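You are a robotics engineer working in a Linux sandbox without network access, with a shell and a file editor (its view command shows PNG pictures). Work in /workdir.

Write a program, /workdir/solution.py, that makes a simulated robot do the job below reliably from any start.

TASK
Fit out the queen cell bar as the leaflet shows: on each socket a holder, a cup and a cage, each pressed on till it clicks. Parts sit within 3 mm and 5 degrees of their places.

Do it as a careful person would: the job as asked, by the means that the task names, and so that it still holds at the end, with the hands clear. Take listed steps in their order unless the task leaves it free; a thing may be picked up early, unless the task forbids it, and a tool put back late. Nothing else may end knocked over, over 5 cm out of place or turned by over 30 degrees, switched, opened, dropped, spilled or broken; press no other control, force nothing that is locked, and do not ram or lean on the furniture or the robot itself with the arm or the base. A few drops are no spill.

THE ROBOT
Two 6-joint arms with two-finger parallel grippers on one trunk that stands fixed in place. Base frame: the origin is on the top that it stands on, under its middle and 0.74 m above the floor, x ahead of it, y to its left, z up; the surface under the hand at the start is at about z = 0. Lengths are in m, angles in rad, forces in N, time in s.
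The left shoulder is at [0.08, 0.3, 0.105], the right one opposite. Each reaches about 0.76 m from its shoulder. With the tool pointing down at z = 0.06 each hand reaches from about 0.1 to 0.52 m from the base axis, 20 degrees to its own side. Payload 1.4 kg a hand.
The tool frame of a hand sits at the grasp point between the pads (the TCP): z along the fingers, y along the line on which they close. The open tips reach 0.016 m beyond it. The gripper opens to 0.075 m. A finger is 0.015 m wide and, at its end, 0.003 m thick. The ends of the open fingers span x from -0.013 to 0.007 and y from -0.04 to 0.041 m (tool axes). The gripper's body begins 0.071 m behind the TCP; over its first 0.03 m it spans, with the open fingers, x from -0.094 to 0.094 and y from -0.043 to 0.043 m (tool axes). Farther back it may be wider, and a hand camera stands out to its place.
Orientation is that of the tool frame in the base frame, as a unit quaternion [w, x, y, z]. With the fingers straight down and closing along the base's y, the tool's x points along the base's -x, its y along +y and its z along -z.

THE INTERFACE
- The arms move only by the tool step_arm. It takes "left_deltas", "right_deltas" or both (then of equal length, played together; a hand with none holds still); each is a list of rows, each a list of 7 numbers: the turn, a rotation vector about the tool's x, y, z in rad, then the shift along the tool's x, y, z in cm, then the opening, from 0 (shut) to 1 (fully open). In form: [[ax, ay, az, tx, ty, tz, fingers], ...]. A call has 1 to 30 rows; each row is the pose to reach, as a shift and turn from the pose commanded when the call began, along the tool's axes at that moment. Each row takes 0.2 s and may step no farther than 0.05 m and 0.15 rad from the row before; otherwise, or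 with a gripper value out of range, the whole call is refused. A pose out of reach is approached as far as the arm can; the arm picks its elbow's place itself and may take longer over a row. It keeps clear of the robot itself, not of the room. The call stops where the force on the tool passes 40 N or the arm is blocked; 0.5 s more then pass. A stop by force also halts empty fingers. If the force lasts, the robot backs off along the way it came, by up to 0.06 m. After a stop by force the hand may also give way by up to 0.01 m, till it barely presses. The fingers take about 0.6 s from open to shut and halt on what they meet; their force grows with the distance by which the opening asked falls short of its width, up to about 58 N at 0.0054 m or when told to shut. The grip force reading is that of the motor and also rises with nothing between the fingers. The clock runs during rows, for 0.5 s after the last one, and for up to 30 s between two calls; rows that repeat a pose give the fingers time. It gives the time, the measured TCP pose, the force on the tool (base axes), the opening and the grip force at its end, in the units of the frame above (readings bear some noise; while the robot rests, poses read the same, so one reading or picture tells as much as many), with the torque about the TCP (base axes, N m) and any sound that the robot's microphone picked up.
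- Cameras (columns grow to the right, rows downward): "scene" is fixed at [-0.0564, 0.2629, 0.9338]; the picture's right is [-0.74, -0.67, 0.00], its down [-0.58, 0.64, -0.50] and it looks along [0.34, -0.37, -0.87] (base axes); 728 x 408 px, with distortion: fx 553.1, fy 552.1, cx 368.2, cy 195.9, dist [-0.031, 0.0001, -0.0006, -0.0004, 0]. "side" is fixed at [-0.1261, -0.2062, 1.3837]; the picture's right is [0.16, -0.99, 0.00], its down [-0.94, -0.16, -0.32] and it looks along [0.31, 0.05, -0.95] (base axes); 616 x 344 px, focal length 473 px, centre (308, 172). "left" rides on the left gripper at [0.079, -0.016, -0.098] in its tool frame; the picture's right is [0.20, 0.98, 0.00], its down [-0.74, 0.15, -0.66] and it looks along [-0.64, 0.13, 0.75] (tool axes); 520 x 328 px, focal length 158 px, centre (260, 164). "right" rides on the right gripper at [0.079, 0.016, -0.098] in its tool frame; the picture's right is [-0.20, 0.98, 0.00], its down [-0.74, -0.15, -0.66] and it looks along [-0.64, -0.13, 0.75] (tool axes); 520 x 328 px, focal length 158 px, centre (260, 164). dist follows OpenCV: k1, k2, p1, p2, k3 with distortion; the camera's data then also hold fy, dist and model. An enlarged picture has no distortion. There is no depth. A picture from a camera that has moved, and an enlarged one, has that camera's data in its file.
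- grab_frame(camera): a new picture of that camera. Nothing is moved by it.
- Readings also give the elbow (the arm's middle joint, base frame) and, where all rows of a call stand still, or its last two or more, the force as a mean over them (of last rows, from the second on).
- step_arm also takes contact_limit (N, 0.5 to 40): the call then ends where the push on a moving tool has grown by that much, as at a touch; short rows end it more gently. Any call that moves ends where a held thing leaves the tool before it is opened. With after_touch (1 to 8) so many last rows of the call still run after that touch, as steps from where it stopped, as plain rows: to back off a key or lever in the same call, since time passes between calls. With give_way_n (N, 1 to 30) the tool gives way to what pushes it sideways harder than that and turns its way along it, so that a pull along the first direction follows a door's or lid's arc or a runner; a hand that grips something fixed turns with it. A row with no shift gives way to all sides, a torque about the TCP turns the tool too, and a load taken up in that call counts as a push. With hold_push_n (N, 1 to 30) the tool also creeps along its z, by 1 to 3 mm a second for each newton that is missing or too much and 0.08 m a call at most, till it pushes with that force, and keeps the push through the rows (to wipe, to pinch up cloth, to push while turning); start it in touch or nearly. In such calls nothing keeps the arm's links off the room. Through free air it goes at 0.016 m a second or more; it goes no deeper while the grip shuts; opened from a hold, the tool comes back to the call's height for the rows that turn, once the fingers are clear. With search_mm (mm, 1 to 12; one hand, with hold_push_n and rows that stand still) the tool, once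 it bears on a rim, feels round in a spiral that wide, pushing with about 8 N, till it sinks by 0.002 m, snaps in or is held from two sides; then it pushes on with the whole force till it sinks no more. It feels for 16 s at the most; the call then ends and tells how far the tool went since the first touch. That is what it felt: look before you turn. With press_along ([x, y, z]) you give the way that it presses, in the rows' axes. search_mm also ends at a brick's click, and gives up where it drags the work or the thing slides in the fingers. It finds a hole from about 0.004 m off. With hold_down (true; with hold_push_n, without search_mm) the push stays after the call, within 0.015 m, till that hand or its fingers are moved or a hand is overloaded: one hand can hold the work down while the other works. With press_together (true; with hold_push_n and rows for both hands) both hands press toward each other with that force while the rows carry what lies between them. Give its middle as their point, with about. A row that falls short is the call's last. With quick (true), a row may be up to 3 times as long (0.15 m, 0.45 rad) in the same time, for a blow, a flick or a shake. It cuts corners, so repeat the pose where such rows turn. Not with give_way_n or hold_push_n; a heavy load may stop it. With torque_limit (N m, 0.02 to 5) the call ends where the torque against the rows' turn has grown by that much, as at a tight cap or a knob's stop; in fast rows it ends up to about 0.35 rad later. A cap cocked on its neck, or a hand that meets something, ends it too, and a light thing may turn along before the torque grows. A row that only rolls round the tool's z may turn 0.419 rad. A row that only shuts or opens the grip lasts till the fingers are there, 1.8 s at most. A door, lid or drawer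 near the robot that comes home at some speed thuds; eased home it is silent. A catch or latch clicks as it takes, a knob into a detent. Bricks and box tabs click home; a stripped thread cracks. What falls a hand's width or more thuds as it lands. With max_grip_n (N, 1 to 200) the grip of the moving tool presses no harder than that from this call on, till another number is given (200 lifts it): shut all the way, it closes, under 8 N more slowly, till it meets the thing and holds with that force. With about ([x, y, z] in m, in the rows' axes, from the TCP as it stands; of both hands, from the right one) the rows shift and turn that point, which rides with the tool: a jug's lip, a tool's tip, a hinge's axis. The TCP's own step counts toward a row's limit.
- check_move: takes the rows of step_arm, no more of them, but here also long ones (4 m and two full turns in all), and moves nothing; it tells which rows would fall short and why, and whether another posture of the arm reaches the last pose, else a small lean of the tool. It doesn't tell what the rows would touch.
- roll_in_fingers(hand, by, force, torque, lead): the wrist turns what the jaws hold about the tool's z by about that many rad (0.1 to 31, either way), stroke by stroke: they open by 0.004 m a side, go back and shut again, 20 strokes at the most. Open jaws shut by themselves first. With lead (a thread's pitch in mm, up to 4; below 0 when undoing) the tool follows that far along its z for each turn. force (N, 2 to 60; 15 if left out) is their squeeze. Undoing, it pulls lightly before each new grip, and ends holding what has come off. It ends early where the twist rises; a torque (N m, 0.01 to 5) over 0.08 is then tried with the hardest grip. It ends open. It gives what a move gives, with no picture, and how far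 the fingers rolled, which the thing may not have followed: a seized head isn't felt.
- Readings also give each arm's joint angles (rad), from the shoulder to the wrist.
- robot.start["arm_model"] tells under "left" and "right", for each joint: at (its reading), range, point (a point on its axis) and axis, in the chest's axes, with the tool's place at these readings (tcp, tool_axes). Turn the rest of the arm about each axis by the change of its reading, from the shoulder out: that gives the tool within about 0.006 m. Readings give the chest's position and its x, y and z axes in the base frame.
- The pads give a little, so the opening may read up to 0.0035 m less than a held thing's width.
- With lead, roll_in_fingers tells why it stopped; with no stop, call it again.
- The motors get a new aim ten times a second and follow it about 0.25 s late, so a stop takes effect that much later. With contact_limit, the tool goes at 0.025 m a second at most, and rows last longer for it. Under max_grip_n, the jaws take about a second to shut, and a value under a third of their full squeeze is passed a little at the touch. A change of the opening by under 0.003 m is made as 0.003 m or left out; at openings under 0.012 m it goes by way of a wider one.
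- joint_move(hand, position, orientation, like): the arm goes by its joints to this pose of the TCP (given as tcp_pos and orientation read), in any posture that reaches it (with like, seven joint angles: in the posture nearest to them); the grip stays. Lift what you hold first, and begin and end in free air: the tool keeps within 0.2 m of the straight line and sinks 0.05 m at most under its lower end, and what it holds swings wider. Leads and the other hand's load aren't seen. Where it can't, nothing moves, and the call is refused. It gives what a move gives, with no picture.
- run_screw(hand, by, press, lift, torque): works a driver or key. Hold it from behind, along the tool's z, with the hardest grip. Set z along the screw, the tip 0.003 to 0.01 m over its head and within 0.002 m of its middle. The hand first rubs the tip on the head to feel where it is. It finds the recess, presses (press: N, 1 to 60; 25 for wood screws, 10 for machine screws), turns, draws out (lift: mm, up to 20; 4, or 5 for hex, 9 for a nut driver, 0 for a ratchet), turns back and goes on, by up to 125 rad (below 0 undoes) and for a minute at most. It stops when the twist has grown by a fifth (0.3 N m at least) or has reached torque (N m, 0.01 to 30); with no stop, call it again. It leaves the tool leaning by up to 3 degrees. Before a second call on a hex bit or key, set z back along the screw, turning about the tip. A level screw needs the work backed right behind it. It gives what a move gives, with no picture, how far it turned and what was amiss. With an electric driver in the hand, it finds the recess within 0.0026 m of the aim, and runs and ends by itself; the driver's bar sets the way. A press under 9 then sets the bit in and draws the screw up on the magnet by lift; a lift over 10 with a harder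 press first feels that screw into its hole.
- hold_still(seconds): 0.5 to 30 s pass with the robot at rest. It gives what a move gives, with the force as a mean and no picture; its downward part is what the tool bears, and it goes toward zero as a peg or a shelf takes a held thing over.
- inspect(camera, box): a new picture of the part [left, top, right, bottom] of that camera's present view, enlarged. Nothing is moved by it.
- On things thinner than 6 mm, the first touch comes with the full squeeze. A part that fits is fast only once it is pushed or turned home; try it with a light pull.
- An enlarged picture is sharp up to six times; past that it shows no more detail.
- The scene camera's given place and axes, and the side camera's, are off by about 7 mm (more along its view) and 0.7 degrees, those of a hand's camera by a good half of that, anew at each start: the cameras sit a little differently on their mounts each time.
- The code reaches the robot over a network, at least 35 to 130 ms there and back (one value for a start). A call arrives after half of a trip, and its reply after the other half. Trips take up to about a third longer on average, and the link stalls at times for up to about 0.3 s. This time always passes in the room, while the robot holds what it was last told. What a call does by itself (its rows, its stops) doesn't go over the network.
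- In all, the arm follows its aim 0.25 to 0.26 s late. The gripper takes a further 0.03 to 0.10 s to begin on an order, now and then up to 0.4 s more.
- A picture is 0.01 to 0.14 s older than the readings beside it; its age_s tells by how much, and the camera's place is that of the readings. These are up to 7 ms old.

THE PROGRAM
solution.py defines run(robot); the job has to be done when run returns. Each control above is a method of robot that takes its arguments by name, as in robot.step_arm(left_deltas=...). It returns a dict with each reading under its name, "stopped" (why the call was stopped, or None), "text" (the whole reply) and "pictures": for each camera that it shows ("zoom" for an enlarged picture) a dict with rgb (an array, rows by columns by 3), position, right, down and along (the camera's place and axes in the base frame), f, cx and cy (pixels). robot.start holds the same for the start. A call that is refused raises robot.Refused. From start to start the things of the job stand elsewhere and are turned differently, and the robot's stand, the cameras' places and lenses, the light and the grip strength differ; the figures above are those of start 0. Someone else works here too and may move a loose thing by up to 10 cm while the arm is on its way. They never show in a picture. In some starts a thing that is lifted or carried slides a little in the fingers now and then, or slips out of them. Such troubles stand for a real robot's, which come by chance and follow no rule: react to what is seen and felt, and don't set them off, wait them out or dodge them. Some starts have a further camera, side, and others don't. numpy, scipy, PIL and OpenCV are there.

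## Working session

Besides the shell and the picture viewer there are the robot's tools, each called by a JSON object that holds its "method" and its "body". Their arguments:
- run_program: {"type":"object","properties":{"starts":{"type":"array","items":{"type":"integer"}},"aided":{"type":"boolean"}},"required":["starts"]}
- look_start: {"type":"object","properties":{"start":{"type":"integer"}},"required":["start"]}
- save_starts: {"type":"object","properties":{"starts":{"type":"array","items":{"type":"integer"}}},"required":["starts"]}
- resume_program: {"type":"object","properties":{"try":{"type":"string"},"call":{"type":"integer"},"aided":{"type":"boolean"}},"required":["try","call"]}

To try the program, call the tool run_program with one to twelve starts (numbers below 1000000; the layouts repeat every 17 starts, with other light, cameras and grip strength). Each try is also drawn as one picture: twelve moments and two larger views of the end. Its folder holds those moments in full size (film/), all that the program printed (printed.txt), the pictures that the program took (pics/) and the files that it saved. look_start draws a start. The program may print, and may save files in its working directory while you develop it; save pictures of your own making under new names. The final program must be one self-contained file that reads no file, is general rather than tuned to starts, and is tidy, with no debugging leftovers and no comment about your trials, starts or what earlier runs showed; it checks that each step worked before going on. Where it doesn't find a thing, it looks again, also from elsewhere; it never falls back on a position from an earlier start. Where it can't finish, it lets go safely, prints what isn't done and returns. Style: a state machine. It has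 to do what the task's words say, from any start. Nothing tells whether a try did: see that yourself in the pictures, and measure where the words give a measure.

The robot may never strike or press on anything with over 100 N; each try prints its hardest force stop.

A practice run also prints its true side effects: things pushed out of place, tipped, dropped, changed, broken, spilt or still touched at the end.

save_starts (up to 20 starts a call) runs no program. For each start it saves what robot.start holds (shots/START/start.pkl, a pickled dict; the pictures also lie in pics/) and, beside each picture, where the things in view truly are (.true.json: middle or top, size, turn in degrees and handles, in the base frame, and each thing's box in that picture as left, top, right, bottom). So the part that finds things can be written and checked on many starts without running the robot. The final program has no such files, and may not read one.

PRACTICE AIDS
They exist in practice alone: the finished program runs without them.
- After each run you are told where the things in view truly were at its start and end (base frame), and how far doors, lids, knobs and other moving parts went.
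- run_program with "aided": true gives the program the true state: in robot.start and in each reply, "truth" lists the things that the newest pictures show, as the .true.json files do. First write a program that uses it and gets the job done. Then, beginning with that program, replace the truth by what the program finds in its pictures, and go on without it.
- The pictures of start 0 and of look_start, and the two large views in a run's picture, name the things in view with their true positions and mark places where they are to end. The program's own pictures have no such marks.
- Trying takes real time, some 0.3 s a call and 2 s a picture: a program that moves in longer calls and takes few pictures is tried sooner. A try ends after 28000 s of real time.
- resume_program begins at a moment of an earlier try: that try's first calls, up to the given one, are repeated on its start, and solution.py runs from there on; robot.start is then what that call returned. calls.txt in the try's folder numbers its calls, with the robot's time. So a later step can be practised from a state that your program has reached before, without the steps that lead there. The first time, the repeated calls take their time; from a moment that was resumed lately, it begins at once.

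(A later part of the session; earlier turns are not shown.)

```bash
cd /workdir; cat src/c_calib.py src/d_arm.py
```

```text
# ---------------------------------------------------------------- calibration

def white_of(pictures):
    """Channel gains that make the grey gripper body, low in these whole pictures, neutral."""
    patches = []
    for pixels in pictures:
        h, w = pixels.shape[:2]
        patches.append(pixels[int(0.8 * h):int(0.95 * h), int(0.42 * w):int(0.58 * w)].reshape(-1, 3))
    patch = np.concatenate(patches).astype(float)
    grey = patch[patch.mean(1) < np.percentile(patch.mean(1), 85)].mean(0)
    return (grey / grey.mean()).astype(np.float32)


def find_mount(chain, views):
    """Correct the camera's place on the hand from the fingers, seen at several openings."""
    for reach in (0.014, 0.002, 0.0):
        for view in views:
            view.update()
        shifts, infos = [], []
        for view in views:
            shape, start = Fingers(view.gap), view.tcp
            if reach:
                start = best_match(view, shape, [(start, view.tool)], reach)[1]
            fit = Fit([view], shape, start, view.tool, belief(0.005, 1e-5))
            shifts.append(view.tool.T @ (fit.centre - view.tcp))
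            infos.append(view.tool.T @ fit.info[:3, :3] @ view.tool * (fit.support ** 4 + 1e-6))
        chain.mount_shift -= np.linalg.solve(sum(infos), sum(i @ s for i, s in zip(infos, shifts)))
    for view in views:
        view.update()
    return min(Fit([v], Fingers(v.gap), v.tcp, v.tool, belief(0.0002, 1e-5)).support for v in views)


class Plan:
    """A map of the table top seen from above."""

    CELL, CORNER, SHAPE = 0.002, np.array([-0.06, -0.8]), (400, 800)

    @classmethod
    def points(cls, z):
        grid = np.moveaxis(np.indices(cls.SHAPE), 0, -1) * cls.CELL + cls.CORNER
        return np.concatenate([grid, np.full(cls.SHAPE + (1,), z)], -1)

    @classmethod
    def cell(cls, points):
        index = np.rint((points[..., :2] - cls.CORNER) / cls.CELL).astype(int)
        return np.clip(index[..., 0], 0, cls.SHAPE[0] - 1), np.clip(index[..., 1], 0, cls.SHAPE[1] - 1)

    @classmethod
    def place(cls, cell, z):
        return np.r_[np.array(cell) * cls.CELL + cls.CORNER, z]

    @classmethod
    def draw(cls, image, centre, half, radius, value):
        """Fill the cells within radius of the line from centre - half to centre + half."""
        ends = [tuple(int(i) for i in np.rint((end[:2] - cls.CORNER) / cls.CELL)[::-1])
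                for end in (centre - half, centre + half)]
        cv2.line(image, *ends, value, int(2 * radius / cls.CELL + 0.5))

    @classmethod
    def disc(cls, radius):
        n = int(radius / cls.CELL + 0.5)
        return cv2.getStructuringElement(cv2.MORPH_ELLIPSE, (2 * n + 1, 2 * n + 1))


def open_pixels(view):
    """1 where the gripper leaves the picture free."""
    if "open" not in view.layers:
        uv = np.moveaxis(np.mgrid[0:view.size[1]:10, 0:view.size[0]:10][::-1], 0, -1)
        covered = view.hidden_by_hand(view.place + view.rays(uv).reshape(-1, 3), 0.003).reshape(uv.shape[:2])
        covered |= (uv[..., 1] - view.centre[1]) / view.f > 0.62
        free = cv2.erode(1 - covered.astype(np.float32), np.ones((2, 2)))
        view.layers["open"] = cv2.resize(free, tuple(view.size))
    return view.layers["open"]


def from_above(view, names, z):
    """Layers of a view laid on the plane at height z, and how well the view shows each cell."""
    points = Plan.points(z)
    uv, depth = view.project(points)
    uv = np.clip(uv, -10, 5000)
    sight = points - view.place
    steepness = -sight[..., 2] / np.linalg.norm(sight, axis=-1)
    quality = view.sample(open_pixels(view), uv) * (depth > 0.02) * ramp(steepness, 0.35, 0.9) ** 2
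    return [view.sample(view.layer(name), uv) for name in names], quality.astype(np.float32)


def landmarks_in(view):
    """Parts and the bar's pale patches as single blobs: (name, pixel)."""
    found, free = [], open_pixels(view)
    ground = cv2.blur(np.maximum(view.layer("table"), view.layer("wood")), (3, 3))
    for name, sizes in (("holder", (0.018, 0.040)), ("cup", (0.009, 0.019)), ("cage", (0.033, 0.052))):
        mask = cv2.morphologyEx((view.layer(name) > 0.4).astype(np.uint8), cv2.MORPH_CLOSE, np.ones((5, 5)))
        mask = cv2.morphologyEx(mask, cv2.MORPH_OPEN, np.ones((3, 3)))
        for contour in cv2.findContours(mask, cv2.RETR_EXTERNAL, cv2.CHAIN_APPROX_NONE)[0]:
            hull = cv2.convexHull(contour)
            moments = cv2.moments(hull)
            if moments["m00"] < 20:
                continue
            uv = np.array([moments["m10"], moments["m01"]]) / moments["m00"]
            ray = view.rays(uv)
            depth = view.project(view.on_plane(uv, 0.01))[1]
            size = 2 * np.sqrt(moments["m00"] / np.pi / np.linalg.norm(ray)) * depth / view.f
            outline = uv + (contour[:, 0] - uv) * 1.5
            if (unit(ray)[2] > -0.5 or not sizes[0] < size < sizes[1] or not view.inside(contour[:, 0], 4).all()
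                    or view.sample(free, contour[:, 0]).min() < 0.5 or view.sample(ground, outline).mean() < 0.45):
                continue
            on_table = view.sample(view.layer("table"), outline).mean()
            if on_table > (0.3 if name == "cage" else 0.5):
                found.append((name, uv))
            elif name == "holder" and on_table < 0.25 and cv2.contourArea(contour) > 0.8 * moments["m00"]:
                found.append(("patch", uv))
    view.layers.clear()
    return found


class Adjustment:
    """Joint estimate of both arms' errors and of the landmarks that their cameras saw."""

    def __init__(self, chains):
        self.chains = chains
        self.marks = []      # dicts: name, place, height and its spread
        self.sightings = []  # (view, mark, offset from the mark, place in the camera's frame, spreads)

    def add_mark(self, name, place, spread):
        self.marks.append({"name": name, "place": np.array(place), "height": place[2], "spread": spread})
        return len(self.marks) - 1

    def add_sighting(self, view, mark, point, across, depth, offset=np.zeros(3)):
        self.sightings.append((view, mark, offset, (point - view.place) @ view.axes, across, depth))

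    def solve(self, rounds=4):
        n = len(Chain.SPREAD)
        size = n * len(self.chains) + 3 * len(self.marks)
        first = n * len(self.chains)
        views = {id(s[0]): s[0] for s in self.sightings}
        for _ in range(rounds):
            H, g = np.zeros((size, size)), np.zeros(size)
            for k, chain in enumerate(self.chains):
                block = slice(k * n, (k + 1) * n)
                H[block, block] += np.diag(Chain.SPREAD ** -2)
                g[block] -= chain.errors * Chain.SPREAD ** -2
            for k, mark in enumerate(self.marks):
                i = first + 3 * k
                H[i:i + 3, i:i + 3] += np.diag([1.0, 1.0, mark["spread"] ** -2])
                g[i + 2] += (mark["height"] - mark["place"][2]) * mark["spread"] ** -2
            loads = {key: view.chain.gravity_load(view.q) for key, view in views.items()}
            self.misses = []
            for view, k, offset, local, across, depth in self.sightings:
                seen = view.place + view.axes @ local
                distance = np.linalg.norm(local)
                whiten = (frame_of(unit(seen - view.place)) / (np.array([across, across, depth]) * distance)).T
                by_joint = view.chain.jacobian(view.q, seen)[:3]
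                by_mount = -skew(seen - view.tcp - view.tool @ TIP) @ view.tool
                J = whiten @ np.hstack([by_joint, np.eye(3), by_mount, by_joint * loads[id(view)], -np.eye(3)])
                miss = whiten @ (self.marks[k]["place"] + offset - seen)
                weight = 1 / (1 + miss @ miss / 6)
                start = self.chains.index(view.chain) * n
                index = np.r_[start:start + n, first + 3 * k:first + 3 * k + 3]
                H[np.ix_(index, index)] += weight * J.T @ J
                g[index] += weight * J.T @ miss
                self.misses.append(miss)
            step = np.linalg.solve(H, g)
            for k, chain in enumerate(self.chains):
                chain.errors += step[k * n:(k + 1) * n]
            for k, mark in enumerate(self.marks):
                mark["place"] += step[first + 3 * k:first + 3 * k + 3]
            for view in views.values():
                view.update()


def rough_calibration(chains, views):
    """Match blobs from view to view, and let each new view improve the arms' errors."""
    heights = {"holder": 0.008, "cup": 0.006, "cage": 0.012, "patch": Bar.TOP}
    blobs = [landmarks_in(view) for view in views]
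    for gate, across in ((0.014, 0.012), (0.008, 0.006)):
        adjustment = Adjustment(chains)
        for view, found in zip(views, blobs):
            view.update()
            points = [(name, view.on_plane(uv, heights[name])) for name, uv in found]
            gaps = [[(mark["place"] - point, k) for k, mark in enumerate(adjustment.marks) if mark["name"] == name]
                    for name, point in points]
            shifts = [np.zeros(3)] + [d for row in gaps for d, _ in row if np.linalg.norm(d) < 3.5 * gate]

            def agreement(shift):
                near = [min(np.linalg.norm(d - shift) for d, _ in row) for row in gaps if row]
                return np.exp(-(np.array(near) / gate) ** 2).sum() - (np.linalg.norm(shift) / (4 * gate)) ** 2

            shift = max(shifts, key=agreement)
            for (name, point), row in zip(points, gaps):
                distance, k = min([(np.linalg.norm(d - shift), k) for d, k in row], default=(1.0, None))
                if distance > 1.3 * gate:
                    k = adjustment.add_mark(name, (point + shift) * [1, 1, 0] + UP * heights[name],
                                            0.004 if name == "cage" else 0.001)
                adjustment.add_sighting(view, k, point, across, 1.0)
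            adjustment.solve(3)
    for view in views:
        view.update()


# ---------------------------------------------------------------- one arm

class Interrupted(Exception):
    """A move that the robot refused or cut short."""


class Arm:
    """Moves one arm in closed loop on its joint readings, and takes its camera's pictures."""

    FRICTION = np.array([0.006, 0.012, 0.016, 0.012, 0.012, 0.012])   # rad that a moving joint trails
    STIFFNESS = np.array([80.0, 80.0, 80.0, 10.0, 10.0, 10.0])        # N m per rad
    FULL_GAP = 0.075

    def __init__(self, robot, side):
        start = robot.start
        self.robot, self.side = robot, side
        self.lens = start["pictures"][side]
        self.chain = Chain(start["arm_model"][side], np.array(start["chest position"]), self.lens)
        self.white = white_of([self.lens["rgb"]])
        self.trail = {1: self.FRICTION.copy(), -1: self.FRICTION.copy()}
        self.lag, self.clicks, self.gap = np.zeros(6), 0, start[side + "_finger_gap"]
        self.q = np.array(start[side + "_joint angles"])[Chain.JOINTS]
        self.aim = self.q.copy()
        self.home = self.posture(0, 0.22, 0.16)

    def posture(self, inward, radius, height, tilt=0.0, lean=0.0, roll=0.0):
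        """Joint angles with the tool over the table, inward degrees from straight ahead."""
        sign = self.chain.sign
        turn = spun(sign * np.radians(inward), 2)
        R = turn @ spun(-tilt, 1) @ spun(sign * lean, 0) @ spun(sign * roll, 2) @ TOOL_DOWN
        return self.chain.solve(self.chain.base + turn @ [radius, 0, height], R)

    def call(self, control, **arguments):
        try:
            reply = getattr(self.robot, control)(**arguments)
        except self.robot.Refused as refusal:
            trace("REFUSED", control, refusal)  # DEV
            raise Interrupted(str(refusal)) from None
        heard = "".join(line for line in reply["text"].splitlines() if line.startswith("heard"))
        self.clicks += "snap" in heard or "click" in heard
        dev_call(self, control, reply, heard)  # DEV
        if self.side + "_joint angles" in reply:
            q = np.array(reply[self.side + "_joint angles"])[Chain.JOINTS]
            self.lag = np.where(np.abs(q - self.q) > 0.003, np.sign(q - self.q), self.lag)
            self.q, self.gap = q, reply[self.side + "_finger_gap"]
            self.force = reply[self.side + "_force"]  # DEV
        if reply.get("stopped"):
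            raise Interrupted(reply["stopped"])
        return reply

    def pose(self):
        return self.chain.pose(self.q, self.lag)

    def locate(self, point):
        """Where a point of the tool frame is in the room."""
        p, R = self.pose()
        return p + R @ point

    def command(self, aim, rest=True):
        self.aim = np.clip(aim, self.chain.low, self.chain.high)
        p, R, _, _ = self.chain.frames(self.aim)
        self.call("joint_move", hand=self.side, position=p.tolist(), like=np.insert(self.aim, 2, 0).tolist(),
                  orientation=np.roll(Rotation.from_matrix(R).as_quat(), 1).tolist())
        if rest:
            self.call("hold_still", seconds=0.5)

    def lead(self, way):
        """How far each aim must be ahead of a joint that is to move this way."""
        return (way > 0) * self.trail[1] - (way < 0) * self.trail[-1]

    def shift(self, change):
        way = np.sign(change)
        self.command(np.where(way != 0, self.q + change + self.lead(way), self.q + 0.6 * (self.aim - self.q)))
        for sign in (1, -1):
            behind = sign * (self.aim - self.q)
            learn = (way == sign) & (np.abs(behind - self.FRICTION) < 0.012)
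            self.trail[sign] += 0.5 * learn * (behind - self.trail[sign])

    def go(self, *postures):
        """Go through these postures, straight by the joints from each to the next."""
        stops = [self.q]
        for posture in postures:
            span = np.abs(posture - stops[-1]).max()
            if span > 0.003:
                stops += list(np.linspace(stops[-1], posture, int(span / 0.7) + 2)[1:])
        for stop in stops[1:-1]:
            self.command(stop, rest=False)
        if len(stops) > 1:
            self.shift(np.where(np.abs(stops[-1] - self.q) > 0.003, stops[-1] - self.q, 0.0))

    def place(self, point, target, R, sideways=0.002, upward=0.002, turn=0.025, rounds=3):
        """Bring a point of the tool frame to target, within these tolerances.

        A joint that moves ends a little off, so only those move that are worth it.
        """
        weight = 1 / np.array([sideways, sideways, upward, turn, turn, turn])
        for _ in range(rounds):
            p, now = self.pose()
            miss = weight * np.r_[target - p - now @ point, rotvec(R @ now.T)]
            if max(np.hypot(*miss[:2]), np.abs(miss[2:]).max()) < 1:
                return
            goal = self.chain.readings_for(target - R @ point, R)
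            if np.abs(goal - self.q).max() > 0.06 and self.chain.slack(goal) > 0:
                self.go(goal)
                continue
            J = weight[:, None] * self.chain.jacobian(self.q, p + now @ point)
            options = []
            for moving in np.ndindex((2,) * 6):
                A = J * moving
                change = np.linalg.solve(A.T @ A + 20 * np.eye(6), A.T @ miss) * moving
                change = np.clip(self.q + np.clip(change, -0.1, 0.1), self.chain.low, self.chain.high) - self.q
                options.append((((J @ change - miss) ** 2).sum() + ((0.002 * A) ** 2).sum(), change * moving))
            change = min(options, key=lambda option: option[0])[1]
            if not change.any():
                return
            self.shift(change)

    def rise(self, height):
        """Go straight up, the first part of the way more exactly."""
        p, R = self.pose()
        for lift in np.arange(height, 0, -0.018)[::-1]:
            self.place(np.zeros(3), p + UP * lift, R, 0.003, 0.003, 0.05, rounds=1)

    def downward(self, point):
        """The change of the joints that lowers a point by a metre, and the lead that it needs."""
        change = np.linalg.solve(self.chain.jacobian(self.q, self.locate(point)), np.r_[-UP, 0, 0, 0])
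        return change, self.lead(np.sign(change) * (np.abs(change) > 0.3))

    def touch(self, point, most):
        """Lower a point of the tool till it is held up; False if it gets farther than most."""
        start, (change, lead) = self.q, self.downward(point)
        heights = [self.locate(point)[2]]
        for depth in np.arange(0.003, most + 0.009, 0.003):
            self.command(start + lead + change * depth)
            heights.append(self.locate(point)[2])
            if len(heights) > 3 and heights[-3] - heights[-1] < 0.002:
                trace("  touch", (np.array(heights) - heights[0]) * 1e3, self.force)  # DEV
                self.command(self.q + lead)
                return True
            if heights[0] - heights[-1] > most:
                break
        trace("  NO touch", (np.array(heights) - heights[0]) * 1e3)  # DEV
        return False

    def push(self, point, line, R, force):
        """Press down on the vertical through line with a point of the tool, the tool's axes kept at R."""
        here = self.locate(point)
        goal = self.chain.readings_for(np.r_[line[:2], here[2]] - R @ point, R)
        goal = goal if np.abs(goal - self.q).max() < 0.2 else self.q
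        torque = self.chain.jacobian(self.q, here)[:3].T @ (-UP * force)
        self.command(goal + self.downward(point)[1] * [0, 1, 1, 0, 0, 0] + torque / self.STIFFNESS)

    def fingers(self, gap, squeeze=None):
        options = {"max_grip_n": squeeze} if squeeze else {}
        self.call("step_arm", **{self.side + "_deltas": [[0] * 6 + [min(gap / self.FULL_GAP, 1.0)]] * 3}, **options)

    def picture(self, left, top, width):
        box = [left, top, left + width, top + int(width * 164 / 260 + 0.5)]
        return self.call("inspect", camera=self.side, box=box)["pictures"]["zoom"]

    def view_of(self, picture):
        self.q = self.chain.readings_of(picture, self.q)
        return View(picture, self.white, self.chain, self.q, self.lag, self.gap)

    def wide_view(self):
        """The whole field of view at twice the resolution."""
        tiles = [[self.picture(x, y, 260) for x in (0, 260)] for y in (0, 164)]
        rgb = np.vstack([np.hstack([tile["rgb"] for tile in row]) for row in tiles])
        return self.view_of({**tiles[0][0], "rgb": rgb})

    def close_view(self, points, margin):
        """An enlarged view of these points with margin (m) around them."""
        p, R = self.pose()
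        place, axes = self.chain.mount()
        local = (np.atleast_2d(points) - p - R @ place) @ R @ axes
        depth = np.maximum(local[:, 2:], 0.03)
        uv = local[:, :2] / depth * self.lens["f"] + [self.lens["cx"], self.lens["cy"]]
        pad = margin * self.lens["f"] / depth
        low, high = (uv - pad).min(0), (uv + pad).max(0)
        width = int(np.clip(max((high - low) * [1, 260 / 164]), 87, 520))
        size = np.array([width, int(width * 164 / 260 + 0.5)])
        corner = np.clip(np.rint((low + high - size) / 2), 0, [520, 328] - size).astype(int)
        return self.view_of(self.picture(int(corner[0]), int(corner[1]), width))
```

```bash
cd /workdir; cat src/e_finding.py src/f_room.py
```

```text
# ---------------------------------------------------------------- finding the bar and the parts

class Part:
    """A part in the room or in a tool's frame; evidence tells how surely its axis points to its top."""

    def __init__(self, kind, centre, axis, evidence=0.0):
        self.kind, self.centre, self.axis, self.evidence = kind, centre, axis, evidence

    @property
    def ends(self):
        """Its foot and its top."""
        return self.centre + np.outer([-0.5, 0.5], self.axis) * self.kind.length

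    def in_tool(self, p, R):
        return Part(self.kind, R.T @ (self.centre - p), R.T @ self.axis, self.evidence)

    def in_room(self, p, R):
        return Part(self.kind, p + R @ self.centre, R @ self.axis, self.evidence)


class Mosaic:
    """What a set of views shows of the table, laid on the plan."""

    def __init__(self, views):
        self.views, self.qualities = views, []
        self.free = np.zeros(Plan.SHAPE, np.float32)
        colours, pale, weights = 0.0, 0.0, np.full((2,) + Plan.SHAPE, 1e-3, np.float32)
        for view in views:
            layers, quality = from_above(view, [kind.name for kind in KINDS], 0.008)
            colours, weights[0] = colours + quality * np.array(layers), weights[0] + quality
            self.qualities.append((255 * quality).astype(np.uint8))
            layers, quality = from_above(view, ["holder"], Bar.TOP)
            pale, weights[1] = pale + quality * layers[0], weights[1] + quality
            layers, quality = from_above(view, ["table"], 0.0)
            self.free = np.maximum(self.free, layers[0] * (quality > 0.02))
            view.layers.clear()
        self.bulky = cv2.morphologyEx((self.free < 0.5).astype(np.uint8), cv2.MORPH_OPEN, Plan.disc(0.05)) > 0
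        self.colours, self.pale = dict(zip(KINDS, colours / weights[0])), pale / weights[1]

    def views_of(self, point, count):
        """The views that show a point best."""
        merits = [quality[Plan.cell(point)] / np.linalg.norm(view.place - point)
                  for view, quality in zip(self.views, self.qualities)]
        return [self.views[k].around(point) for k in np.argsort(merits)[::-1][:count] if merits[k] > 0]

    def bar(self):
        """The bar's fit, from its row of pale patches with table on either side; or None."""
        best = (0.0, None, None)
        for angle in np.radians(np.arange(-180, 0, 3)):
            along, across = stencil(angle, 0.19)
            gaps = np.abs(along % Bar.PITCH - Bar.PITCH / 2) < Bar.PITCH / 2 - Bar.PLATE
            patches = gaps & (along < Bar.HALF_LENGTH) & (across < Bar.HALF_WIDTH)
            dark = ~patches & (along < 0.19) & (across < 0.024)
            score = mean_under(self.pale, patches / patches.sum() - 1.5 * dark / dark.sum())
            cell = np.unravel_index(score.argmax(), Plan.SHAPE)
            if score[cell] > best[0]:
                best = (score[cell], Plan.place(cell, Bar.TOP), spun(angle, 2))
        if best[0] < 0.15:
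            return None
        views = sorted(self.views, key=lambda view: np.linalg.norm(view.place - best[1]))[:5]
        fit = Fit(views, Bar(), best[1], best[2], belief([0.006, 0.006, 0.003], [0.003, 0.003, 0.05]), reach=0.004)
        for view in views:
            view.layers.clear()
        return fit if fit.support > 0.3 else None

    def candidates(self, kind):
        """Places of the right colour and size for a kind of part, with the way that it may lie."""
        colour, found = self.colours[kind], []
        shapes = [(0.0, 0.0)] + [(a, kind.length / 2) for a in np.radians(np.arange(0, 180, 10)) if kind is CAGE]
        scores = []
        for angle, half in shapes:
            along, across = stencil(angle, half + kind.radius + 0.012)
            beyond = np.maximum(along - half, across - kind.radius) if half else np.hypot(along, across) - kind.radius
            inner, ring = beyond < -0.001, (beyond > 0.004) & (beyond < 0.011)
            scores.append(mean_under(colour, inner / inner.sum() - 1.5 * ring / ring.sum())
                          + 0.2 * mean_under(self.free, ring / ring.sum()))
        which, score = np.argmax(scores, 0), np.max(scores, 0) * ~self.bulky
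        while score.max() > 0.3 and len(found) < 12:
            cell = np.unravel_index(score.argmax(), Plan.SHAPE)
            angle, half = shapes[which[cell]]
            found.append((Plan.place(cell, 0.0), angle if half else None))
            Plan.draw(score, found[-1][0], heading(angle) * half, kind.radius + 0.004, 0)
        return found

    def parts(self, kind, bar, blockers=()):
        """The parts of a kind that are not on the bar, the surest first."""
        parts = []
        for place, angle in self.candidates(kind):
            views = self.views_of(place + UP * kind.radius, 3)
            on_bar = np.all(np.abs((place - bar.centre) @ bar.axes)[:2] < [Bar.HALF_LENGTH, Bar.HALF_WIDTH])
            part = None if on_bar or not views else recognise(views, kind, place, 0.006, angle, blockers)
            if part and all(np.linalg.norm(part.centre - other.centre) > 1.5 * kind.radius for other in parts):
                parts.append(part)
        return parts


def stencil(angle, radius):
    """Distances along and across a line through the middle of a square of plan cells."""
    n = int(radius / Plan.CELL + 0.5)
    x, y = np.mgrid[-n:n + 1, -n:n + 1] * Plan.CELL
    return np.abs(x * np.cos(angle) + y * np.sin(angle)), np.abs(y * np.cos(angle) - x * np.sin(angle))


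def mean_under(image, weights):
    return cv2.filter2D(image, -1, weights.astype(np.float32), borderType=cv2.BORDER_CONSTANT)


def recognise(views, kind, place, reach, angle=None, blockers=()):
    """The part that rests near place, standing or lying; None if there is none."""
    ground = place * [1, 1, 0] + UP * max(0.0, place[2] - kind.length / 2)
    full = np.arange(0, (2 if kind is HOLDER else 1) * np.pi, np.pi / 12)
    angles = full if angle is None else angle + np.array([0.0, -0.15, 0.15])
    attitudes = [[(ground + UP * kind.length / 2, frame_of(sign * UP))] for sign in (1, -1)[:1 + (kind is HOLDER)]]
    attitudes.append([(ground + UP * kind.radius, frame_of(heading(a))) for a in angles])
    best, fits = 0.0, []
    for poses in attitudes:
        trials = []
        for view in views:
            trials.append(match_at_rest(view, kind, poses, reach, blockers))
            if trials[-1][0] > 1.3:
                poses = [(poses[0][0], trials[-1][1].axes)]
        merit = sum(merit for merit, _ in trials) * (0.92 if poses[0][1][2, 2] < -0.5 else 1.0)
        if merit > best:
            best, fits = merit, [fit for merit, fit in trials if merit > 1.05 and fit.support > 0.6]
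    fits = [fit for fit in fits if colour_share(fit.views[0], kind, fit.centre, fit.axis) > 0.3]
    if not fits:
        return None
    axis = fits[0].axis
    evidence = 1.0 if kind is HOLDER else sum(top_evidence(fit) * np.sign(fit.axis @ axis) for fit in fits)
    return Part(kind, np.median([fit.centre for fit in fits], 0), axis if evidence >= 0 else -axis, abs(evidence))


def match_at_rest(view, kind, poses, reach, blockers):
    """(merit, fit) of the best of these resting poses; a lying cage may also slope."""
    height = poses[0][0][2]
    score, centre, axes = best_match(view, kind, poses, [reach, reach, 0.004], blockers)
    if kind is CAGE and abs(axes[2, 2]) < 0.5:
        poses = [(centre + UP * abs(slope) * 0.03, axes @ rot([turn, slope, 0]))
                 for turn in (0, -0.08, 0.08) for slope in (0, -0.1, 0.1, -0.22, 0.22)]
        score, centre, axes = best_match(view, kind, poses, 0.004, blockers)
    if score < 0.2:
        return 0.0, None
    slope = 0.06 if kind is CAGE else 0.03
    fit = Fit([view], kind, centre, axes, belief([0.01, 0.01, 0.003], [slope, slope, 0.2]), blockers,
              expected=np.r_[centre[:2], height])
    return score + fit.support, fit


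def colour_share(view, kind, centre, axis):
    """How much of a part's middle has the part's colour in a view."""
    spread = np.mgrid[-2:3, -2:3].reshape(2, -1).T / 2
    sideways = unit(np.cross(axis, centre - view.place))
    points = centre + spread @ [0.35 * kind.length * axis, 0.7 * kind.radius * sideways]
    points = points[~view.hidden_by_hand(points)]
    return view.sample(view.layer(kind.name), view.project(points)[0]).mean() if len(points) else 0.0


def end_face(view, kind, centre, axis):
    """Which end faces the camera (1: the top), how large it shows, and how hollow it looks."""
    end = np.sign((view.place - centre) @ axis)
    middle = centre + axis * end * kind.length / 2
    ring = heading(np.arange(0, 2 * np.pi, np.pi / 12)) @ frame_of(axis).T
    radii = np.r_[np.array([0.25, 0.5, 0.75]) * kind.bore, (kind.bore + kind.radius) / 2 - 0.0001]
    points = (middle + radii[:, None, None] * ring).reshape(-1, 3)
    uv, depth = view.project(points)
    shown = (view.inside(uv) & ~view.hidden_by_hand(points)).reshape(4, -1)
    if shown[:3].mean() < 0.5:
        return end, 0.0, 0.0
    light = np.log(view.sample(view.layer("rgb")[..., 0].copy(), uv) + 1).reshape(4, -1)
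    size = kind.bore * view.f / depth.mean() * abs(unit(view.place - middle) @ axis)
    return end, size, float(np.ptp(np.percentile(light[:3][shown[:3]], [8, 92])))


def top_evidence(fit):
    """Positive if the fit's axis points to the part's top: a cup's open end, a cage's closed one."""
    end, size, hollow = end_face(fit.views[0], fit.shape, fit.centre, fit.axis)
    return end * ramp(size, 1.5, 8.0) * np.clip(hollow / 0.13 - 1, -1, 1) * (1 if fit.shape is CUP else -1)


def fine_calibration(chains, mosaic, bar, parts):
    """Improve the arms' errors, and the places of the bar and the parts, on their edges in every view."""
    adjustment = Adjustment(chains)
    for part in parts:
        rest = part.kind.lowest(part.axis)
        mark = adjustment.add_mark(part.kind.name, np.r_[part.centre[:2], rest], 0.004 if part.kind is CAGE else 0.001)
        for view in mosaic.views_of(part.centre, 8):
            score, centre, axes = best_match(view, part.kind, [(part.centre, frame_of(part.axis))], [0.014, 0.014, 0.004])
            fit = Fit([view], part.kind, centre, axes, belief(0.006, 0.06))
            if score > 0.35 and fit.support > 0.8:
                adjustment.add_sighting(view, mark, fit.centre, 0.003, 0.03 if part.kind is CAGE else 1.0)
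    sockets = bar.centre + np.outer(Bar.SOCKETS, bar.axes[:, 0])
    marks = [adjustment.add_mark("socket", np.r_[place[:2], Bar.TOP], 0.0005) for place in sockets]
    for view in mosaic.views:
        shown = view.inside(view.project(sockets)[0], 20) & ~view.hidden_by_hand(sockets)
        shown &= unit(sockets - view.place)[:, 2] < -0.55
        if shown.sum() > 1:
            score, centre, axes = best_match(view, Bar(), [(bar.centre, bar.axes)], [0.014, 0.014, 0.008])
            fit = Fit([view], Bar(), centre, axes, belief(0.006, 0.02), reach=0.003)
            for k in np.flatnonzero(shown & (score > 0.3) & (fit.support > 0.6)):
                adjustment.add_sighting(view, marks[k], fit.centre + fit.axes[:, 0] * Bar.SOCKETS[k], 0.003, 0.02)
        view.layers.clear()
    adjustment.solve(5)
    for view in mosaic.views:
        view.update()
    for part, mark in zip(parts, adjustment.marks):
        part.centre = mark["place"]
    return adjustment


# ---------------------------------------------------------------- the room

def hand_spheres(chain, gap, held=None):
    """The gripper, and the part that it holds, as rows of (x, y, z, radius) in the tool frame."""
    rows = []
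    for z in (0.0145, 0.006, -0.004, -0.015, -0.028, -0.045):
        r = finger_thickness(z) / 2
        rows += [(x, side * (gap / 2 + r), z, r)
                 for x in np.linspace(0.007 - r, finger_back(z) + 1.4 * r, 3) for side in (-1, 1)]
    rows += [(x, y, -0.071, 0.010) for x in (0.0, -0.03, -0.06, -0.09) for y in (-0.036, 0.0, 0.036)]
    rows += [(x, y, -0.092, 0.018) for x in (-0.008, -0.08) for y in (-0.026, 0.026)]
    rows += [(-0.044, 0.0, z, 0.036) for z in (-0.105, -0.135, -0.165)]
    camera = np.array([0.087, np.sign(chain.given_mount[0][1]) * 0.017, -0.107])
    rows += [(*camera, 0.025), (0.05, camera[1] / 2, -0.115, 0.022), (0.015, 0.0, -0.115, 0.022)]
    if held:
        ends = np.linspace(-1, 1, 4) * (held.kind.length / 2 - 0.7 * held.kind.radius)
        rows += [(*(held.centre + held.axis * end), held.kind.radius) for end in ends]
    return np.array(rows)


def cylinder(start, end, radius, overhang=0.0):
    return np.r_[(start + end) / 2, unit(end - start), np.linalg.norm(end - start) / 2 + overhang, radius]


def cylinder_distance(points, cylinders):
    """Signed distance from each point to the nearest of these cylinders."""
    if not len(cylinders):
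        return np.ones(points.shape[:-1])
    cylinders, flat = np.array(cylinders, np.float32), points.reshape(-1, 3).astype(np.float32)
    centres, axes = cylinders[:, :3], cylinders[:, 3:6]
    along = axes @ flat.T - (centres * axes).sum(1)[:, None]
    square = (flat ** 2).sum(1) - 2 * centres @ flat.T + (centres ** 2).sum(1)[:, None]
    radial = np.sqrt(np.maximum(square - along ** 2, 0)) - cylinders[:, 7:]
    return corner_distance(radial, np.abs(along) - cylinders[:, 6:7]).min(0).reshape(points.shape[:-1])


def corner_distance(a, b):
    """Signed distance to a body from the distances to two of its faces that meet at right angles."""
    return np.sqrt(np.maximum(a, 0) ** 2 + np.maximum(b, 0) ** 2) + np.minimum(np.maximum(a, b), 0)


class Room:
    """The bar with what is on it, the loose parts, and all else that the arms keep clear of."""

    LOW = 0.022        # height of the cradle and of other flat things
    LEAN = 1.9         # how steeply the leaflet rises behind its foot
    VOXEL = 0.01

    def __init__(self, arms):
        self.arms, self.loose = arms, []
        self.filled = np.zeros(len(Bar.SOCKETS), int)     # how many parts each socket bears

    def chart(self, free, bar):
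        """Take the bar's place, and the obstacles from the cells that were seen to be table."""
        self.bar_axes = spun(np.arctan2(bar.axes[1, 0], bar.axes[0, 0]), 2)
        self.sockets = np.r_[bar.centre[:2], Bar.TOP] + np.outer(Bar.SOCKETS, self.bar_axes[:, 0])
        cells = Plan.points(0.0)
        off_bar = np.abs((cells - bar.centre) @ self.bar_axes)[..., :2] - Bar.CRADLE
        blocked = ((free < 0.5) & (off_bar.max(-1) > 0.006)).astype(np.uint8)
        for part in self.loose:
            Plan.draw(blocked, part.centre, part.axis * part.kind.length / 2, part.kind.radius + 0.008, 0)
        blocked = cv2.morphologyEx(blocked, cv2.MORPH_OPEN, Plan.disc(0.007))
        low = (blocked > 0) | (off_bar.max(-1) < 0)
        self.low = (ndimage.distance_transform_edt(~low) - ndimage.distance_transform_edt(low)) * Plan.CELL

        # What is bulky is tall. Walls go on beside the robot; all else rises from its near edge.
        tall = cv2.morphologyEx(blocked, cv2.MORPH_OPEN, np.ones((33, 33))) > 0
        near = Plan.cell(np.array([0.26, 0.0]))[0]
        tall[:near] = tall[near]
        heights, height = np.zeros(Plan.SHAPE), tall[0] * 1.0
        for row in range(Plan.SHAPE[0]):
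            heights[row] = height = (height + self.LEAN * Plan.CELL) * tall[row]
        stride = int(self.VOXEL / Plan.CELL + 0.5)
        heights = ndimage.maximum_filter(heights, (1, 21))[::stride, ::stride]
        self.tall = ndimage.distance_transform_edt(heights[..., None] <= np.arange(55) * self.VOXEL) * self.VOXEL

    def part_on(self, socket, kind):
        return Part(kind, self.sockets[socket] + UP * (kind.seat - Bar.TOP), UP)

    def fitted(self):
        """All that stands on the bar."""
        return [self.part_on(k, kind) for k, count in enumerate(self.filled) for kind in KINDS[:count] or (STUD,)]

    def fixtures(self, arm, socket):
        """The robot's own body, and the stacks on all sockets but the given one."""
        cylinders = [cylinder(np.array([-0.012, 0.0, 0.0]), np.array([-0.012, 0.0, 0.8]), 0.04)]
        for other in self.arms:
            cylinders.append(cylinder(other.chain.base, other.chain.base + UP * 0.15, 0.043))
            if other is not arm:
                tcp, _, joints, _ = other.chain.true_frames(other.home)
                cylinders += [cylinder(joints[1], joints[2], 0.04, 0.03), cylinder(joints[2], joints[3], 0.045, 0.03),
                              cylinder(joints[3], tcp, 0.1, 0.02)]
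        for k, count in enumerate(self.filled):
            top = ((STUD,) + KINDS)[count]
            if k != socket:
                cylinders.append(cylinder(self.sockets[k], self.part_on(k, top).centre + UP * top.length / 2, 0.0115))
        return cylinders

    def distances(self, points, fixtures, ignore=None):
        """From points to the firm things, and to the loose and the low ones."""
        voxels = np.moveaxis(points - np.r_[Plan.CORNER, 0], -1, 0) / self.VOXEL
        firm = ndimage.map_coordinates(self.tall, voxels, order=1, mode="nearest") - 0.008
        parts = [np.r_[part.centre, part.axis, part.kind.length / 2, part.kind.radius]
                 for part in self.loose if part is not ignore]
        low = corner_distance(self.low[Plan.cell(points)], points[..., 2] - self.LOW)
        return np.minimum(firm, cylinder_distance(points, fixtures)), np.minimum(low, cylinder_distance(points, parts))

    def clearances(self, arm, postures, spheres, ignore=None, socket=None):
        """For each posture: the arm's distance to the table, to firm things and to loose ones."""
        fixtures, results = self.fixtures(arm, socket), [np.zeros((3, 0))]
        radii = np.r_[spheres[:, 3], 0.04, 0.04, 0.035, 0.035, 0.04]
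        for first in range(0, len(postures), 100):
            p, R, joints, _ = arm.chain.true_frames(postures[first:first + 100])
            hand = p[:, None] + spheres[:, :3] @ R.swapaxes(1, 2)
            links = np.array([[0, 0, 1], [0, 1, 0], [1 / 3, 2 / 3, 0], [2 / 3, 1 / 3, 0], [1, 0, 0]]) @ joints[:, 2:5]
            points = np.concatenate([hand, links], 1)
            firm, loose = self.distances(points, fixtures, ignore)
            upper, offsets = (joints[:, 2] - joints[:, 1])[:, None], hand - joints[:, 1:2]
            share = np.clip((offsets * upper).sum(-1, keepdims=True) / (upper ** 2).sum(-1, keepdims=True), 0, 1)
            own = np.linalg.norm(offsets - share * upper, axis=-1) - 0.035
            firm[:, :len(spheres)] = np.minimum(firm[:, :len(spheres)], own)
            results.append((np.array([points[..., 2], firm, loose]) - radii).min(-1))
        return np.hstack(results)

    def route(self, arm, goal, spheres):
        """Postures between which the arm goes straight by its joints to goal; None if there is no way."""
        ends = np.array([arm.q, goal])
        at_ends = self.clearances(arm, ends, spheres).min(0)
        weights = np.array([0.35, 0.35, 0.3, 0.2, 0.18, 0.09])     # m of travel for a rad

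        def length(a, b):
            return np.linalg.norm((a - b) * weights, axis=-1)

        def safe(a, b, margin):
            steps = np.linspace(0, 1, int(length(a, b).max() / 0.015) + 3)[:, None, None]
            postures = (a + (b - a) * steps).reshape(-1, 6)
            needed = np.minimum((at_ends[:, None] - 0.004 + 0.25 * length(postures, ends[:, None])).min(0), margin)
            return (self.clearances(arm, postures, spheres).min(0) > needed).reshape(len(steps), -1).all(0)

        if safe(ends[:1], ends[1:], 0.022)[0]:
            return [goal]
        for margin, spread in ((0.022, 0.2), (0.015, 0.35), (0.008, 0.5)):
            stops = []
            for end in ends:
                near = end + RANDOM.normal(0, spread, (250, 6)) * [0.7, 1, 1, 1, 0.7, 1] * RANDOM.uniform(0.4, 1.4, (250, 1))
                near = near[arm.chain.slack(near) > 0.03]
                room = self.clearances(arm, near, spheres).min(0)
                near = near[np.argsort(length(near, end) - 2.5 * np.minimum(room, 0.06))[:30]]
                stops.append(np.vstack([end, near[safe(end[None], near, margin)]]))
            a, b = np.repeat(stops[0], len(stops[1]), 0), np.tile(stops[1], (len(stops[0]), 1))
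            order = np.argsort(length(ends[0], a) + length(a, b) + length(b, goal))
            for batch in (order[:10], order[10:40], RANDOM.permutation(order[40:])[:80]):
                good = batch[safe(a[batch], b[batch], margin)] if len(batch) else []
                if len(good):
                    return [a[good[0]], b[good[0]], goal]
        return None
```

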